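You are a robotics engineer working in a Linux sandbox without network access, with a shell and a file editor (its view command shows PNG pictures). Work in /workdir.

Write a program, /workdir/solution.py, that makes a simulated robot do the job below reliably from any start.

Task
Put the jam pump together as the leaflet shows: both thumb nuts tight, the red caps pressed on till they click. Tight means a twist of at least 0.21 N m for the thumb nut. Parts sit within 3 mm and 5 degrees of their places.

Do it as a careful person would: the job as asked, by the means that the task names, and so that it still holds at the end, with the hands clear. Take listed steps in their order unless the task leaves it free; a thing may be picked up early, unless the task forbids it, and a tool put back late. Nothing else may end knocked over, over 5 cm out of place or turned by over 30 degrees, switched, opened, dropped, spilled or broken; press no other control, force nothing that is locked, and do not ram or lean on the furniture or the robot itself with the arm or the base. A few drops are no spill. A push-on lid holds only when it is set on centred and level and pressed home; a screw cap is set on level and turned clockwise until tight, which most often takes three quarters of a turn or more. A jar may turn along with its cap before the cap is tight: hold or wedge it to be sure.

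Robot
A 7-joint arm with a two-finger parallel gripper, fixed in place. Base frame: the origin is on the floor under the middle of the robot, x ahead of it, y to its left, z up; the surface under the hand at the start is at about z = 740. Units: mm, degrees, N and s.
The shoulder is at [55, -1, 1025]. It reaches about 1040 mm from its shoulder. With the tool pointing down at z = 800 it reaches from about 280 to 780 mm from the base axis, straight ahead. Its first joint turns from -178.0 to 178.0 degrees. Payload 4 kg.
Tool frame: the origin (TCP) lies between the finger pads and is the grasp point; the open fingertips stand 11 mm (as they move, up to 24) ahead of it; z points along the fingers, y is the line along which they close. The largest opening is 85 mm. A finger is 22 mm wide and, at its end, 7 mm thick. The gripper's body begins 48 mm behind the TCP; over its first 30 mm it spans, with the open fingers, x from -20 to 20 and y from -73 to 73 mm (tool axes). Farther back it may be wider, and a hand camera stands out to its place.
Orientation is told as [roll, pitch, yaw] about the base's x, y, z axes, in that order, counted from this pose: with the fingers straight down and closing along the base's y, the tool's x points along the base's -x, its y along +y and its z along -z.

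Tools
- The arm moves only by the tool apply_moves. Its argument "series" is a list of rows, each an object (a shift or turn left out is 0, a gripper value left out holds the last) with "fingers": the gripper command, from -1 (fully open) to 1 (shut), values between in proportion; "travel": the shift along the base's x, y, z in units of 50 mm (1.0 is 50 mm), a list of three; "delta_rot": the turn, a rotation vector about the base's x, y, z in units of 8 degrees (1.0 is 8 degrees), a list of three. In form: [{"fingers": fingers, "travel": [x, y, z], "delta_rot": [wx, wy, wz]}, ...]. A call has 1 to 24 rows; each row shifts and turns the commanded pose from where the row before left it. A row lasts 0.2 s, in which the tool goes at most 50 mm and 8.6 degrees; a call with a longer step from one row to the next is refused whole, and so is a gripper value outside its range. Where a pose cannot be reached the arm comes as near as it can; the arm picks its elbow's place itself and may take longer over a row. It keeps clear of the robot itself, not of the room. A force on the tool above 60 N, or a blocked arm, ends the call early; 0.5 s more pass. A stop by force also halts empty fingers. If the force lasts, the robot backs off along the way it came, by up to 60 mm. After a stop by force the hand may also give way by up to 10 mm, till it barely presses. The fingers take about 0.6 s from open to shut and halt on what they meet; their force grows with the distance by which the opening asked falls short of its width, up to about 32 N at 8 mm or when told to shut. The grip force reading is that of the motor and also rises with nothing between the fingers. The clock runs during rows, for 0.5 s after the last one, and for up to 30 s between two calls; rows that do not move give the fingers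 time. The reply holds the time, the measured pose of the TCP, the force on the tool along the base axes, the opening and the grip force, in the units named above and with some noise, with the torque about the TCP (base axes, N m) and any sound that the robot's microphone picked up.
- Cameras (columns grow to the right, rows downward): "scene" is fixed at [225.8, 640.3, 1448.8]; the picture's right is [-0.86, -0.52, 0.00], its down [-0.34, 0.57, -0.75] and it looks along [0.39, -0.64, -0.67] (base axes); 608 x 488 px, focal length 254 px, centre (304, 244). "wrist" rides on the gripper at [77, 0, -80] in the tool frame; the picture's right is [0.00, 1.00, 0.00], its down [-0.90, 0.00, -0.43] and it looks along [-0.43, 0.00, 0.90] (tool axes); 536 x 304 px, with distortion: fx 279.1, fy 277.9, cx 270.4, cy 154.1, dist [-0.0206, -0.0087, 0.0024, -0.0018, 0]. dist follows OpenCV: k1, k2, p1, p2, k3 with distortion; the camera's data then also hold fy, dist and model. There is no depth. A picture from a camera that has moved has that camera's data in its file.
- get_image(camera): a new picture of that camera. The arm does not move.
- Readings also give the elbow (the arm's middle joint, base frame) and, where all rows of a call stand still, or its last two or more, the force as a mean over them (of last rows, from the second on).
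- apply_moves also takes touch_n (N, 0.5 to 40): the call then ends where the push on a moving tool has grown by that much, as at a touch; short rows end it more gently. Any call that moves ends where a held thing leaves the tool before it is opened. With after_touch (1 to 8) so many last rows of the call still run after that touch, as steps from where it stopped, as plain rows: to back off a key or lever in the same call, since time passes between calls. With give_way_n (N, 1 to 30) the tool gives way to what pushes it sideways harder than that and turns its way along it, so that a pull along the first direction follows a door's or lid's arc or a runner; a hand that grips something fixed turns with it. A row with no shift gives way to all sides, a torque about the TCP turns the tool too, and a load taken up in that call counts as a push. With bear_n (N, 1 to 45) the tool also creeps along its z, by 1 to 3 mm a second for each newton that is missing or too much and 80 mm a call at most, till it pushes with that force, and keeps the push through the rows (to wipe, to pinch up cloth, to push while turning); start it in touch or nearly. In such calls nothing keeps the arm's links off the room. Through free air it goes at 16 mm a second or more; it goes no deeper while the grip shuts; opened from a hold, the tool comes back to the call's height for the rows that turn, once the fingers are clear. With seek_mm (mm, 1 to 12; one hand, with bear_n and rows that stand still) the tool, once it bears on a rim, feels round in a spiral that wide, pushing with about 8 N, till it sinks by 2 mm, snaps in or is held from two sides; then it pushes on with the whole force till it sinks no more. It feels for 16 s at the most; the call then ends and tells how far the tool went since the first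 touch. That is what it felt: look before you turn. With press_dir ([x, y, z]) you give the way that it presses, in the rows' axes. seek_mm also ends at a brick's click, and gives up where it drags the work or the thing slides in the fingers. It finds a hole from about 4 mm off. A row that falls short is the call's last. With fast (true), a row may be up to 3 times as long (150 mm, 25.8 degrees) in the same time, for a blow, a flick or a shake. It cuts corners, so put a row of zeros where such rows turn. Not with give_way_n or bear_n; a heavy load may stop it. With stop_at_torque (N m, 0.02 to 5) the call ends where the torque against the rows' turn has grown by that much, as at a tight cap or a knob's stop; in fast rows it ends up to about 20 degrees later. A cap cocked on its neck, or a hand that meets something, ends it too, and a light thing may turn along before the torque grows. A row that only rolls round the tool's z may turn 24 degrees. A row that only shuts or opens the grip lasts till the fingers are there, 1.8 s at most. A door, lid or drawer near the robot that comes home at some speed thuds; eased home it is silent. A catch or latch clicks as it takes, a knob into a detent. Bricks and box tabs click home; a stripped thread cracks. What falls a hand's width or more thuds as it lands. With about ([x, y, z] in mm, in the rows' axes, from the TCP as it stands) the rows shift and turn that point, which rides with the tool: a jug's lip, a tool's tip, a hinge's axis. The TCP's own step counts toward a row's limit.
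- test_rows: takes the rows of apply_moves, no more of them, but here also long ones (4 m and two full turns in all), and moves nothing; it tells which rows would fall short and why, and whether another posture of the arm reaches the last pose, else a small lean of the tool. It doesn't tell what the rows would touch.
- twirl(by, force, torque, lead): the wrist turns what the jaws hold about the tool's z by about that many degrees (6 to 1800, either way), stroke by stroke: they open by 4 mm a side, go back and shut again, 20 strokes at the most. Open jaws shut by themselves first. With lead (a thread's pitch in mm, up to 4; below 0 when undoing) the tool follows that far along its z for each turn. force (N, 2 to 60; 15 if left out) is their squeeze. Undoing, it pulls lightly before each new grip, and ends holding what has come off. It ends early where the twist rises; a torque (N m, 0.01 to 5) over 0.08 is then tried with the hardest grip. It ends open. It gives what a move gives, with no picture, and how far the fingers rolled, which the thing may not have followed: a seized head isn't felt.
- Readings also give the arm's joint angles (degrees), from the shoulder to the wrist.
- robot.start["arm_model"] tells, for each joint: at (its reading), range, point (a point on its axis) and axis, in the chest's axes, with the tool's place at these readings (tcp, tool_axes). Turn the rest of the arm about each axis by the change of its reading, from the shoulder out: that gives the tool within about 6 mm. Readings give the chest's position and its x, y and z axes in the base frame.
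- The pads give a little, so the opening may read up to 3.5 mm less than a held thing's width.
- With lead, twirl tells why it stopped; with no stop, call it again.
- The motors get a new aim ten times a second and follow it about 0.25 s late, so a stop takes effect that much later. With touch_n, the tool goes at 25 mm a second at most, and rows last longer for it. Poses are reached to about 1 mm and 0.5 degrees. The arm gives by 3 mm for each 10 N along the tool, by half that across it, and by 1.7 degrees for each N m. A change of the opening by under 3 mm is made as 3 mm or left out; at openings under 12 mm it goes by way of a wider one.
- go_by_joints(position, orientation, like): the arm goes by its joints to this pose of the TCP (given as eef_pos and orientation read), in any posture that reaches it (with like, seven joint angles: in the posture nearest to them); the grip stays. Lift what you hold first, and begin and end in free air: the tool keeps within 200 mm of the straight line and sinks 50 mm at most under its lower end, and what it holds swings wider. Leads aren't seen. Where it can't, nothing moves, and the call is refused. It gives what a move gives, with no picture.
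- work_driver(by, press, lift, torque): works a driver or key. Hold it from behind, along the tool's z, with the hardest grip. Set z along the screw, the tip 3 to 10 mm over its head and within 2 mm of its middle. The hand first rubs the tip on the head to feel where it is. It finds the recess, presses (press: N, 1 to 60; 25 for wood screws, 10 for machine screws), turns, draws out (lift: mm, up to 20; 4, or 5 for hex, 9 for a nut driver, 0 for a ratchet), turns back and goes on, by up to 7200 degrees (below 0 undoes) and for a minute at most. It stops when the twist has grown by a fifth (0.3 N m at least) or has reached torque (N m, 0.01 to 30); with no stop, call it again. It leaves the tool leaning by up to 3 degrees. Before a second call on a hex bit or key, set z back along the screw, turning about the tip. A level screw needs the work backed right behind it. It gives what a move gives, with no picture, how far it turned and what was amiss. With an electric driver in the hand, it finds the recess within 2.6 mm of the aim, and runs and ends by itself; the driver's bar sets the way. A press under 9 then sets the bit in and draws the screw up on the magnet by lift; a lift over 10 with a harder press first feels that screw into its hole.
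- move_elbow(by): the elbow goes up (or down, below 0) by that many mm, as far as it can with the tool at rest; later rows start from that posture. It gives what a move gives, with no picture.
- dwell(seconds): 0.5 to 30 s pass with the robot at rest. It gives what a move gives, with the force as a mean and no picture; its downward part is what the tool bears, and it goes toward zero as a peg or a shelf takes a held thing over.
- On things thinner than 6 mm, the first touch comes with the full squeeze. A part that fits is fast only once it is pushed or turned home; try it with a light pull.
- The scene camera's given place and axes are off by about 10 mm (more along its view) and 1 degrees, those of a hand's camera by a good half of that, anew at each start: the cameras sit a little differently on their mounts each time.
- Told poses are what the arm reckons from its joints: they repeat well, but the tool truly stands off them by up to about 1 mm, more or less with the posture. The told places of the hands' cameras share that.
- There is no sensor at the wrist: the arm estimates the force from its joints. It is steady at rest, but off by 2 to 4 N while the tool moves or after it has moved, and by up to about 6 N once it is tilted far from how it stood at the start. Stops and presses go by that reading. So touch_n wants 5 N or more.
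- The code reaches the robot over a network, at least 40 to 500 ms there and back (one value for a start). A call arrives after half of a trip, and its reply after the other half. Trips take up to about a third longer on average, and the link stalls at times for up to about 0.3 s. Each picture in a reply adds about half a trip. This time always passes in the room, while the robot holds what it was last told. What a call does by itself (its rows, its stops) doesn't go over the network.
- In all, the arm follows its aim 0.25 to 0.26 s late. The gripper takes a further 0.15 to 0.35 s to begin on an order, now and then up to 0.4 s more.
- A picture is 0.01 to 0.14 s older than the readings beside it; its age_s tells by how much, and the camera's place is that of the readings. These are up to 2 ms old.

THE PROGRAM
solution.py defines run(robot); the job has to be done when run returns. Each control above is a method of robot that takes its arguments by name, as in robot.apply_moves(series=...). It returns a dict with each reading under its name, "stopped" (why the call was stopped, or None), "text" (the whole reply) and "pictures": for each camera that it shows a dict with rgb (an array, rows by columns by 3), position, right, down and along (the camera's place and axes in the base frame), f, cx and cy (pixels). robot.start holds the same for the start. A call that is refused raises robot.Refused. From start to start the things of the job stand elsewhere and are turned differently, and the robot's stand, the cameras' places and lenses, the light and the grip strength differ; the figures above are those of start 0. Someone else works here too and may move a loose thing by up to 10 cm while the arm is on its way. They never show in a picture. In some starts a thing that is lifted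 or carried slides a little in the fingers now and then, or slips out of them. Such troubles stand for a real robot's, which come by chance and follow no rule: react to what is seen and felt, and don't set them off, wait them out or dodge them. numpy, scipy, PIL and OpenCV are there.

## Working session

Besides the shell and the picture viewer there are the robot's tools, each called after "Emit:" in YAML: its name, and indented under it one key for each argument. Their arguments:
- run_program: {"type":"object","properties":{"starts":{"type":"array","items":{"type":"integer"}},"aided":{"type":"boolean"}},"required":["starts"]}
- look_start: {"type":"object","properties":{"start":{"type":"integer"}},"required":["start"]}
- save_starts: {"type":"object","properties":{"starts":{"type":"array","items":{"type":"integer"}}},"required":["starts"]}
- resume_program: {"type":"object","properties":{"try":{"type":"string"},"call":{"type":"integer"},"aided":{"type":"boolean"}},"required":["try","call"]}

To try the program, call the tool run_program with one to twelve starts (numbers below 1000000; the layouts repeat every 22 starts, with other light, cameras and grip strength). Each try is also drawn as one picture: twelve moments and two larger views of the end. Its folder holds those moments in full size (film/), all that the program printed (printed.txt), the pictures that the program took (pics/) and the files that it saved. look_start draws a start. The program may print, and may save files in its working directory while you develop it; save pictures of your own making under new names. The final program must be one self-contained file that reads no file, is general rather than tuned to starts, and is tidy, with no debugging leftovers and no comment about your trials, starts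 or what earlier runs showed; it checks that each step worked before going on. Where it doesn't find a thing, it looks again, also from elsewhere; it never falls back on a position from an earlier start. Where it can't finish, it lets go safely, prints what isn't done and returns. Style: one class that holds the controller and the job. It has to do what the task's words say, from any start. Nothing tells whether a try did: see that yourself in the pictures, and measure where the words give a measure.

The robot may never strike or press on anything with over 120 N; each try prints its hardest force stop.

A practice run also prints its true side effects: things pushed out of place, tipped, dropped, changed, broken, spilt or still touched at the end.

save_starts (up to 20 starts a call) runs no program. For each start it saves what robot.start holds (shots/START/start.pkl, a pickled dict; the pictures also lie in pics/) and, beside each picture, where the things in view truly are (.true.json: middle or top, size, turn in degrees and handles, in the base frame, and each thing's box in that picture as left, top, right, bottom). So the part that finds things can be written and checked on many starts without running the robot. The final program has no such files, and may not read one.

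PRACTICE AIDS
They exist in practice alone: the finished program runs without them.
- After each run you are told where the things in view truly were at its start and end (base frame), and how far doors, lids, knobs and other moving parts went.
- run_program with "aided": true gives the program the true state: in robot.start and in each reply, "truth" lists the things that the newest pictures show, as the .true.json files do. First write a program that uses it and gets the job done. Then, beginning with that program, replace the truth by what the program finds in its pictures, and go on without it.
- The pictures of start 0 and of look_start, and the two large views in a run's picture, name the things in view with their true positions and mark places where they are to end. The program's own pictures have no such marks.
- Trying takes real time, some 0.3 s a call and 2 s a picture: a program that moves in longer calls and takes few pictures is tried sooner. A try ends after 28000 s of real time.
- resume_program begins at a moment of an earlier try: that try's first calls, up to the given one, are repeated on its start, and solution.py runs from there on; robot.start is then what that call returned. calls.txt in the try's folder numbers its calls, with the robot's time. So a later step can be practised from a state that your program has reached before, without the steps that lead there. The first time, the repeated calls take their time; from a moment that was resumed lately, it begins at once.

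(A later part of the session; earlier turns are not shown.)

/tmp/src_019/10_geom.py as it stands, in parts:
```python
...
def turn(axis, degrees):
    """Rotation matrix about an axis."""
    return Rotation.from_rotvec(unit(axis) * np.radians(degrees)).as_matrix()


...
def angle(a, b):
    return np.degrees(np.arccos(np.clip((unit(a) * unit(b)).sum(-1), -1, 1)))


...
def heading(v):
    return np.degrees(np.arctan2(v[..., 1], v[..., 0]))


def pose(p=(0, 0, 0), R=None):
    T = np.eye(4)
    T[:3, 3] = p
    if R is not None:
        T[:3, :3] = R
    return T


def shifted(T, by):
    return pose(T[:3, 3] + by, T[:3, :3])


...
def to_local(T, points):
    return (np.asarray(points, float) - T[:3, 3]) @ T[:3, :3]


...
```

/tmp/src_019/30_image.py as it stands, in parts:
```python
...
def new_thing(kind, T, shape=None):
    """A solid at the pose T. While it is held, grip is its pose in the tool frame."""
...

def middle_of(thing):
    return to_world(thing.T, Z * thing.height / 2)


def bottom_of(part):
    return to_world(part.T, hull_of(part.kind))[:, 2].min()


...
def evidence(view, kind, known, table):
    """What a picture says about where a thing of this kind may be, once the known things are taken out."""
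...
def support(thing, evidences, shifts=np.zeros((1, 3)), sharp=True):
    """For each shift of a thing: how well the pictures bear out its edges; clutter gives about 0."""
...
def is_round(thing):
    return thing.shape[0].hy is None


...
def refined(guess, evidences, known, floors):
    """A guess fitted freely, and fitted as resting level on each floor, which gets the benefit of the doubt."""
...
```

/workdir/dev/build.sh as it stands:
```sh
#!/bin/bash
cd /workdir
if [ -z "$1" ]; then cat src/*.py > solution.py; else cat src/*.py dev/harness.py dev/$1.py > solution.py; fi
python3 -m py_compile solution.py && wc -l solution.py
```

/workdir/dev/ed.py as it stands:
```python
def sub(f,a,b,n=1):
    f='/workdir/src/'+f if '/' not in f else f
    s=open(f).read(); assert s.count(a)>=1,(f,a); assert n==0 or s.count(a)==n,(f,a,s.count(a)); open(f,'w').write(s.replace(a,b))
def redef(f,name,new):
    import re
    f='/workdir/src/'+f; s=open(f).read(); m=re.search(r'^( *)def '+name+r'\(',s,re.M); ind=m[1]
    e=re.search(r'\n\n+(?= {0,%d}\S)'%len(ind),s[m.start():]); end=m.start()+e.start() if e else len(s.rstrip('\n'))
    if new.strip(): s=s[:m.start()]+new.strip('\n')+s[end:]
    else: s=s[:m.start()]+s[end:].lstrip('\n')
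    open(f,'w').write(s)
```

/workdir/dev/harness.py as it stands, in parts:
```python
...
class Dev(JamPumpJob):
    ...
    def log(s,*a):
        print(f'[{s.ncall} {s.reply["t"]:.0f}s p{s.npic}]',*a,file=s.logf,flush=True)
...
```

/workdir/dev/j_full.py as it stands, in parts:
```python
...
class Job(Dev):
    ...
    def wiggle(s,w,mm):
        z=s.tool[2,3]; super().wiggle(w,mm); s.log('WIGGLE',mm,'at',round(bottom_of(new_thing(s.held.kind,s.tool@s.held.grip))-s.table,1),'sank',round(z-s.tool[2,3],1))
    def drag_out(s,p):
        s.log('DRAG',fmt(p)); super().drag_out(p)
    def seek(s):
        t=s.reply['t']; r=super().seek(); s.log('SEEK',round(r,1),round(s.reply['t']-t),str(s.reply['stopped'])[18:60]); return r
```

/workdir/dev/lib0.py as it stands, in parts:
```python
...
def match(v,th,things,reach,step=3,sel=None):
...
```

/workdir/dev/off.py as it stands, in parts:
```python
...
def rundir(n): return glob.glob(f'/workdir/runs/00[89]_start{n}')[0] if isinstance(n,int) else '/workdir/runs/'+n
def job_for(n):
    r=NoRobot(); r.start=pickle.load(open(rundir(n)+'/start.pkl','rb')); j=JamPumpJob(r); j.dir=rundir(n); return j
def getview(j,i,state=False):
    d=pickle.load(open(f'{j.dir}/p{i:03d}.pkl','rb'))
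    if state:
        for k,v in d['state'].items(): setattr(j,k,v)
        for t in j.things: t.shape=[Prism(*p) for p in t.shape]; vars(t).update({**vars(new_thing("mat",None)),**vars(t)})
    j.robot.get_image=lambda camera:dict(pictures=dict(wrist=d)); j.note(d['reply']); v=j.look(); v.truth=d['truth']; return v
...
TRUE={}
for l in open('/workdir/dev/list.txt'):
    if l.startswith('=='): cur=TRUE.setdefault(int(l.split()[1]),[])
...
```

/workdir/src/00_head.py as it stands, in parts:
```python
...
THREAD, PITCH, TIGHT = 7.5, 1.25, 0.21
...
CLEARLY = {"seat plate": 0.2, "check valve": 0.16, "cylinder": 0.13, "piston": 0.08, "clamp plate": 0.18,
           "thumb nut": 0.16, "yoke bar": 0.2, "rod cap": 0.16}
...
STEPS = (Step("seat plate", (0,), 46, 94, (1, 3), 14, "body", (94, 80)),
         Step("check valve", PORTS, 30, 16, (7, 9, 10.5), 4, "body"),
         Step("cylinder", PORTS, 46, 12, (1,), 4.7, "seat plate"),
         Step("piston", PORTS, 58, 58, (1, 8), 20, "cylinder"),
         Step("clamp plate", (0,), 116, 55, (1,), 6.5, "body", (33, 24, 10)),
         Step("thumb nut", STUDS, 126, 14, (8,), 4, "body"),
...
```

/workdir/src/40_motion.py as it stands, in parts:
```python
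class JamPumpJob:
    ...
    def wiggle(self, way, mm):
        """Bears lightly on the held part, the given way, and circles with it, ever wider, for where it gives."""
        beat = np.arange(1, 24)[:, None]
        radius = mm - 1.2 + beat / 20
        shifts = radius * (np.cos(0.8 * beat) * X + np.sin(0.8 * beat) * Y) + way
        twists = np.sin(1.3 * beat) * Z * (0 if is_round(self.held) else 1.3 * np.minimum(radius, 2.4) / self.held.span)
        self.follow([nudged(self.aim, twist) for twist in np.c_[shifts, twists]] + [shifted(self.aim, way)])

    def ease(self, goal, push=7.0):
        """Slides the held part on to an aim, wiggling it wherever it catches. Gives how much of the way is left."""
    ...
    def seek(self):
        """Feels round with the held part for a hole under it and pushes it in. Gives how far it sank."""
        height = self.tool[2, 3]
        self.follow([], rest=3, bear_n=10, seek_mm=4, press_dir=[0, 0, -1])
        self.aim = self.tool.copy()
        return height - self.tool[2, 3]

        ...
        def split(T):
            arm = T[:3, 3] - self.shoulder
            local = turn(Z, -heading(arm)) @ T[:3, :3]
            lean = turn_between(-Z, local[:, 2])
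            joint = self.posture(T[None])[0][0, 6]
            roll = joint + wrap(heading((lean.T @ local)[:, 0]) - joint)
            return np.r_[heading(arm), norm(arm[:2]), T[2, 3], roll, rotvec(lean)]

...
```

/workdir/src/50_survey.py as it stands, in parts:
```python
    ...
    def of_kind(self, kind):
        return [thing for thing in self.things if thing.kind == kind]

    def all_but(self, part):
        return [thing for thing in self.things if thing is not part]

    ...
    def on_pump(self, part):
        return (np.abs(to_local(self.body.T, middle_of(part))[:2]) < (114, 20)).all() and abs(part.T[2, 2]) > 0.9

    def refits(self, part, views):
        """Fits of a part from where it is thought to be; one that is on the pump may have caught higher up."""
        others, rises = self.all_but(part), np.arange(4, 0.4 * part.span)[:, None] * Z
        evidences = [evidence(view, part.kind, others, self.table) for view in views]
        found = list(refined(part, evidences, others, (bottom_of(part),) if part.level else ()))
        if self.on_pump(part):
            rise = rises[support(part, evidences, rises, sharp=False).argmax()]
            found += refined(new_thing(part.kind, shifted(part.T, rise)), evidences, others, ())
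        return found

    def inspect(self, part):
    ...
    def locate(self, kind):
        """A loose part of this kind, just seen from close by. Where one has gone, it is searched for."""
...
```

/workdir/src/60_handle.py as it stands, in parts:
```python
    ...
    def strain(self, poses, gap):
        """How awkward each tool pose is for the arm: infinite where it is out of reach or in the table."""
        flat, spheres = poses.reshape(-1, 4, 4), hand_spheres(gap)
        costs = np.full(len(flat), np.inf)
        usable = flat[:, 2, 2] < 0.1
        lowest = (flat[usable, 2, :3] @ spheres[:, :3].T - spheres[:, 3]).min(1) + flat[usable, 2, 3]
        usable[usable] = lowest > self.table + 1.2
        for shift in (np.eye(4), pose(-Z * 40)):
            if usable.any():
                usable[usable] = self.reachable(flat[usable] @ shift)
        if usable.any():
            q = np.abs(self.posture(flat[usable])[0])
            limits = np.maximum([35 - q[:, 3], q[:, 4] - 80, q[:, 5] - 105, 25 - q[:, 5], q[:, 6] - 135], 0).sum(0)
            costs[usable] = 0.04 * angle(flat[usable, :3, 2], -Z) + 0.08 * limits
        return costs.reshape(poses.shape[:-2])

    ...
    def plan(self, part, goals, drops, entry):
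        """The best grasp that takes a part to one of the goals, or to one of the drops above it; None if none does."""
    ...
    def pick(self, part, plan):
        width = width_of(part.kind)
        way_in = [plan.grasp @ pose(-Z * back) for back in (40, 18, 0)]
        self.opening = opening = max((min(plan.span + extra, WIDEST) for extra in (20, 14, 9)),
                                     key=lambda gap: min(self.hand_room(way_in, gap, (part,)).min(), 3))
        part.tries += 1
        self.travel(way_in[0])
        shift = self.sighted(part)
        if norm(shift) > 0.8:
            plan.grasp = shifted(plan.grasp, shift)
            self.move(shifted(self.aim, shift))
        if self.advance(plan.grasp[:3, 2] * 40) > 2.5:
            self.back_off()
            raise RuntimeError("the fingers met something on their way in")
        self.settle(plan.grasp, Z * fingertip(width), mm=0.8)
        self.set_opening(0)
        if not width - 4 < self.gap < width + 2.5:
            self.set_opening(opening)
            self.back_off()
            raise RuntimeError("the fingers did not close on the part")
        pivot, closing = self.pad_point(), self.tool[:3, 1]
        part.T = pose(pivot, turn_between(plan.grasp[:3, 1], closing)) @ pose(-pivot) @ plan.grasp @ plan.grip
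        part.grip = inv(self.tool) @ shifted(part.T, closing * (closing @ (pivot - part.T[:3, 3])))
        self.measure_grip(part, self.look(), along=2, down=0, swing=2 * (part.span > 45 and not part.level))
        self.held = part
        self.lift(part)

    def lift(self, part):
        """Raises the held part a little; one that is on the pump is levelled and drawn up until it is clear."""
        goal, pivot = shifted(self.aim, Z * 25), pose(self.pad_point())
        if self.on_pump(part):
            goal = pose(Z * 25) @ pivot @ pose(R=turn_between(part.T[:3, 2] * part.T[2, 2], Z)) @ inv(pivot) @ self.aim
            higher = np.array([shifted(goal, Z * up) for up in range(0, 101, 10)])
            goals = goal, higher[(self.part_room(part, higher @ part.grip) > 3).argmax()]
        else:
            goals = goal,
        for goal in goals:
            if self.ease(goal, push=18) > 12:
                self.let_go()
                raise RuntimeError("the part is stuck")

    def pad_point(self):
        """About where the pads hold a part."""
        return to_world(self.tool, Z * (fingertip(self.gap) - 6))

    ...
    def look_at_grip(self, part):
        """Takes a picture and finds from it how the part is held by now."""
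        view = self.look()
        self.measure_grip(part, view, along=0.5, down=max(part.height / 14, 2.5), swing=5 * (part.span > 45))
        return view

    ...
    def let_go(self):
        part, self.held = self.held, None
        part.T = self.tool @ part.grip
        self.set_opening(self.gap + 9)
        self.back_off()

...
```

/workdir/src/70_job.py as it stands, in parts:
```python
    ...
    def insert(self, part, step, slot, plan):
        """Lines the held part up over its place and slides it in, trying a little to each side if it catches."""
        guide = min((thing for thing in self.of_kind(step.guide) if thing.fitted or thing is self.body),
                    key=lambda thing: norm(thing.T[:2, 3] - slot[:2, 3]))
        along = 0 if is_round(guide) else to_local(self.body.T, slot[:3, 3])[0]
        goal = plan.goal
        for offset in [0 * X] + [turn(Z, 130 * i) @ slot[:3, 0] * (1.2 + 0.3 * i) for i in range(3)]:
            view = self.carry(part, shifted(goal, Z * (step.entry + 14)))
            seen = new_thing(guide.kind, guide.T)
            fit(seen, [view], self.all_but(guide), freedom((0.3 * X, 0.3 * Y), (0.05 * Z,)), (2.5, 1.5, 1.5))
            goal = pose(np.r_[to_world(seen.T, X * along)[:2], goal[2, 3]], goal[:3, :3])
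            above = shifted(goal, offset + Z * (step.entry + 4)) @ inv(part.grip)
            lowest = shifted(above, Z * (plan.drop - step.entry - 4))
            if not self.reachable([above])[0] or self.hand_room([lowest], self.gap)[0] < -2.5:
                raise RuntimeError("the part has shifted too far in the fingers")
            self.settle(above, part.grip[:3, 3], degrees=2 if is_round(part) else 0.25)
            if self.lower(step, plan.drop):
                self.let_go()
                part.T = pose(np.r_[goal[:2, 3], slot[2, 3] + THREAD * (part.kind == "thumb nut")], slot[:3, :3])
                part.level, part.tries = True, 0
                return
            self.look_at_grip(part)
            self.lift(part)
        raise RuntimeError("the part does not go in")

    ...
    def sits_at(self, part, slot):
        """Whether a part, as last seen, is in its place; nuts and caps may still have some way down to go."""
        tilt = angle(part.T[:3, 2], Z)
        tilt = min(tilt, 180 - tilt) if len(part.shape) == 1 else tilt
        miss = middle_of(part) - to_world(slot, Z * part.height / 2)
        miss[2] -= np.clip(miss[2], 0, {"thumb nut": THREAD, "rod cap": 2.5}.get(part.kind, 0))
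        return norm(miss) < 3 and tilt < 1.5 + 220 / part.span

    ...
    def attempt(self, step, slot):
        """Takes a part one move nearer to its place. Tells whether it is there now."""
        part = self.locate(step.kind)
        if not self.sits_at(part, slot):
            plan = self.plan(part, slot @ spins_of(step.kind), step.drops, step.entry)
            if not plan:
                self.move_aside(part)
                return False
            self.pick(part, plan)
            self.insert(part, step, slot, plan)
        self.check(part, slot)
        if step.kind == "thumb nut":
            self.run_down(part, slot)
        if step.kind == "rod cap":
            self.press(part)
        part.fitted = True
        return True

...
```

View /tmp/a.png

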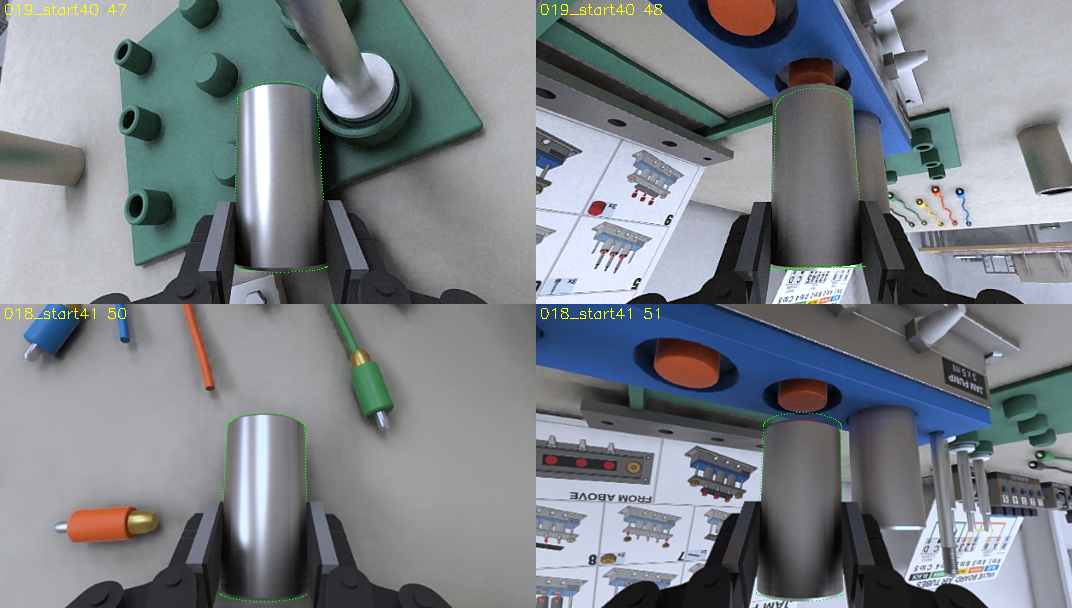

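```bash
cd /workdir; cat > /tmp/e.py <<'EOF'
import sys; sys.path.insert(0,'/workdir/dev')
from ed import *
redef('40_motion.py','seek','')
sub('60_handle.py','swing=2 * (part.span > 45 and not part.level))','swing=2 * (part.span > 100 and not part.level))')
sub('60_handle.py','swing=5 * (part.span > 45))','swing=5 * (part.span > 100))')
sub('60_handle.py','''            costs[usable] = 0.04 * angle(flat[usable, :3, 2], -Z) + 0.08 * limits
''','''            camera_low = np.maximum(-flat[usable, 2, 0] - 0.4, 0)
            costs[usable] = 0.04 * angle(flat[usable, :3, 2], -Z) + 0.08 * limits + 3 * camera_low
''')
redef('70_job.py','lower','''
    def lower(self, part, step, drop):
        """Slides the held part down from 4 mm over its entry. Tells whether it got deep enough to be let go.
        A plate with one end on a ledge tips in the fingers unfelt, so it is wiggled past each and looked at.
        """
        home = shifted(self.aim, -Z * (step.entry + 4))
        for ledge in step.ledges:
            self.ease(shifted(home, Z * (ledge - 1.5)))
            self.wiggle(-Z, 2.2)
            left = self.ease(shifted(home, Z * (ledge - 6.5)))
            self.look_at_grip(part)
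            if left > 4 or abs(angle(part.T[:3, 0], Z) - 90) > 2:
                return False
        return self.ease(shifted(home, Z * drop)) < step.sinks
''')
sub('70_job.py','''            if self.lower(step, plan.drop):
                self.let_go()
                part.T = pose(np.r_[goal[:2, 3], slot[2, 3] + THREAD * (part.kind == "thumb nut")], slot[:3, :3])
                part.level, part.tries = True, 0
                return
            self.look_at_grip(part)
''','''            if self.lower(part, step, plan.drop):
                self.let_go()
                expect_at(part, pose(np.r_[goal[:2, 3], slot[2, 3]], slot[:3, :3]))
                return
''')
sub('60_handle.py','''        goal, pivot = shifted(self.aim, Z * 25), pose(self.pad_point())
''','''        part.T = self.tool @ part.grip
        goal, pivot = shifted(self.aim, Z * 25), pose(self.pad_point())
''')
sub('30_image.py','''def middle_of(''','''def expect_at(part, slot):
    """Takes a part to have come down in its place; a nut stays on top of its thread."""
    part.T = shifted(slot, Z * THREAD * (part.kind == "thumb nut"))
    part.level, part.lost, part.tries = True, False, 0
    return part


def middle_of(''')
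sub('70_job.py','''        part = self.locate(step.kind)
''','''        fallen = [part for part in self.of_kind(step.kind) if part.lost and norm(part.T[:2, 3] - slot[:2, 3]) < 8]
        part = expect_at(fallen[0], slot) if fallen else self.locate(step.kind)
''')
redef('50_survey.py','refits','''
    def refits(self, part, views):
        """Fits of a part from where it is thought to be; one that is on the pump may hang there otherwise."""
        others = self.all_but(part)
        evidences = [evidence(view, part.kind, others, self.table) for view in views]
        found = list(refined(part, evidences, others, (bottom_of(part),) if part.level else ()))
        for guess in sorted(hanging(part, evidences), key=lambda g: -g.quality)[:3] if self.on_pump(part) else ():
            found += refined(guess, evidences, others, ())
        return found
''')
open('/workdir/src/30_image.py','a').write('''

def hanging(part, evidences):
    """Guesses for a part that has caught at another height than was thought; a plate may also hang askew."""
    tilts, spins, sideways = ([0], [0], [0]) if is_round(part) else (range(-n, n + 1, 3) for n in (12, 6, 9))
    rises = np.arange(-0.1 * part.span, 0.4 * part.span, 2)
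    shifts = np.array(list(product(rises, sideways))) @ (Z, part.T[:3, 1])
    for tilt, spin in product(tilts, spins):
        guess = new_thing(part.kind, part.T @ pose(R=turn(Z, spin) @ turn(Y, tilt)))
        quality = support(guess, evidences, shifts, sharp=False)
        guess.T, guess.quality = shifted(guess.T, shifts[quality.argmax()]), quality.max()
        yield guess
''')
EOF
python3 /tmp/e.py; python3 - <<'EOF'
s=open('/workdir/dev/j_full.py').read()
s=s[:s.index('    def seek(s)')]+'''    def lower(s,p,step,drop):
        r=super().lower(p,step,drop)
        if not r: s.log('TROUBLE not lowered')
        return r
'''
s=s.replace("z=s.tool[2,3]; super().wiggle(w,mm); s.log('WIGGLE',mm,","z=s.tool[2,3]; super().wiggle(w,mm); s.log('WIGGLE' if mm!=2.2 else 'ledge',round(mm,1),")
open('/workdir/dev/j_full.py','w').write(s)
EOF
cat > dev/chk.py <<'EOF'
exec(open('/workdir/dev/off.py').read())
k,n=map(int,sys.argv[1].split('/')); c=0
for run in sorted(r.split('/')[-1] for r in glob.glob('/workdir/runs/'+sys.argv[2])):
    j=None
    for l in open(rundir(run)+'/log.txt'):
        m=re.match(r'\[\d+ \d+s p(\d+)\] CHECK (.*?) \[(.*?)\]',l)
        if not m: continue
        c+=1
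        if c%n!=k: continue
        j=j or job_for(run); i=int(m[1]); V=[getview(j,i-2,True),getview(j,i-1)]; at=np.array(m[3].split(),float)
        p=min([t for t in j.things if t.kind.startswith(m[2])],key=lambda t:norm(middle_of(t)-at)); st=[s for s in STEPS if s.kind==p.kind][0]
        slot=min([j.body.T@pose((x,0,st.z)) for x in st.places],key=lambda S:norm(S[:2,3]-at[:2]))
        t0=time.time(); F=j.refits(p,V); b=max(F,key=lambda f:f.quality); ok=b.quality>.5*CLEARLY[p.kind] and j.sits_at(b,slot)
        good=[f.quality for f in F if j.sits_at(f,slot)]; bad=[f.quality for f in F if not j.sits_at(f,slot)]
        print('OK' if ok else 'NO',run,i,p.kind[:5],to_local(slot,b.T[:3,3]).round(1),round(angle(b.T[:3,2],Z)),'good %.2f bad %.2f'%(max(good,default=-1),max(bad,default=-1)),l.split('ERR')[-1].strip()[:32] if 'ERR' in l else '',f'{time.time()-t0:.1f}s',flush=True)
EOF
export OMP_NUM_THREADS=1 OPENBLAS_NUM_THREADS=1
python3 - <<'EOF'
exec(open('/workdir/dev/off.py').read())
for r,I,k in (('021_start31',(31,32),'seat plate'),('020_start62',(95,96),'clamp plate'),('020_start36',(96,98),'clamp plate'),('019_start36',(86,87),'clamp plate')):
    j=job_for(r); V=[getview(j,i,True) for i in I]
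    p=(j.of_kind(k)+[new_thing(k,j.body.T@pose(Z*116))])[0]; t=time.time()
    print([(t['centre'],t['yaw'],t['tilt']) for t in V[0].truth if t['name']==k])
    for f in sorted(j.refits(p,V),key=lambda f:-f.quality)[:2]: print('  ',middle_of(f),round(heading(f.T[:3,0])),round(angle(f.T[:3,2],Z),1),round(f.quality,2),round(time.time()-t,1))
EOF
python3 dev/chk.py 0/2 '01[89]_*' > /tmp/o0 2>&1 & python3 dev/chk.py 1/2 '01[89]_*' > /tmp/o1 2>&1; wait; cat /tmp/o0 /tmp/o1 | grep -c OK;  cat /tmp/o0 /tmp/o1 | grep -v OK
```

```text
[([514.0, 152.0, 866.0], -96.0, 14)]
   [514.56 153.35 863.85] -96 11.7 0.58 0.9
   [514.2  154.1  864.49] -96 8.9 0.37 0.9
[([526.0, 1.0, 865.0], -90.0, 4)]
   [527.09   0.78 863.58] -90 6.3 0.27 1.0
   [527.05   0.73 863.58] -90 5.8 0.27 1.0
[([151.0, -520.0, 871.0], 177.0, 11)]
   [ 151.18 -518.19  870.7 ] 177 8.1 0.18 0.9
   [ 151.09 -518.24  870.96] 177 8.7 0.17 0.9
[([151.0, -525.0, 871.0], -180.0, 0)]
   [ 150.55 -524.33  870.08] -180 2.2 0.26 0.9
   [ 150.56 -524.22  870.26] -180 1.6 0.26 0.9
313
NO 018_start41 135 yoke  [1.1 1.5 0. ] 4 good 0.46 bad 0.51 [ 0.59  0.25 -0.04] tilt 0 yaw - 0.6s
NO 019_start28 65 pisto [0.8 0.6 0. ] 0 good 0.04 bad -1.00 [-0.85  0.08  0.31] tilt 0 yaw - 0.3s
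NO 019_start36 86 clamp [-0.4  0.9 10.7] 2 good -0.02 bad 0.31 [ -0.79   1.47 -10.04] tilt 0 ya 0.9s
NO 019_start31 82 pisto [ 2.  -2.4  0. ] 0 good -1.00 bad -0.00 [1.81 0.8  0.01] tilt 0 yaw -120 0.3s
```

```bash
cd /workdir; dev/build.sh j_full; cp -r src /tmp/src_022
```

```text
1856 solution.py
```

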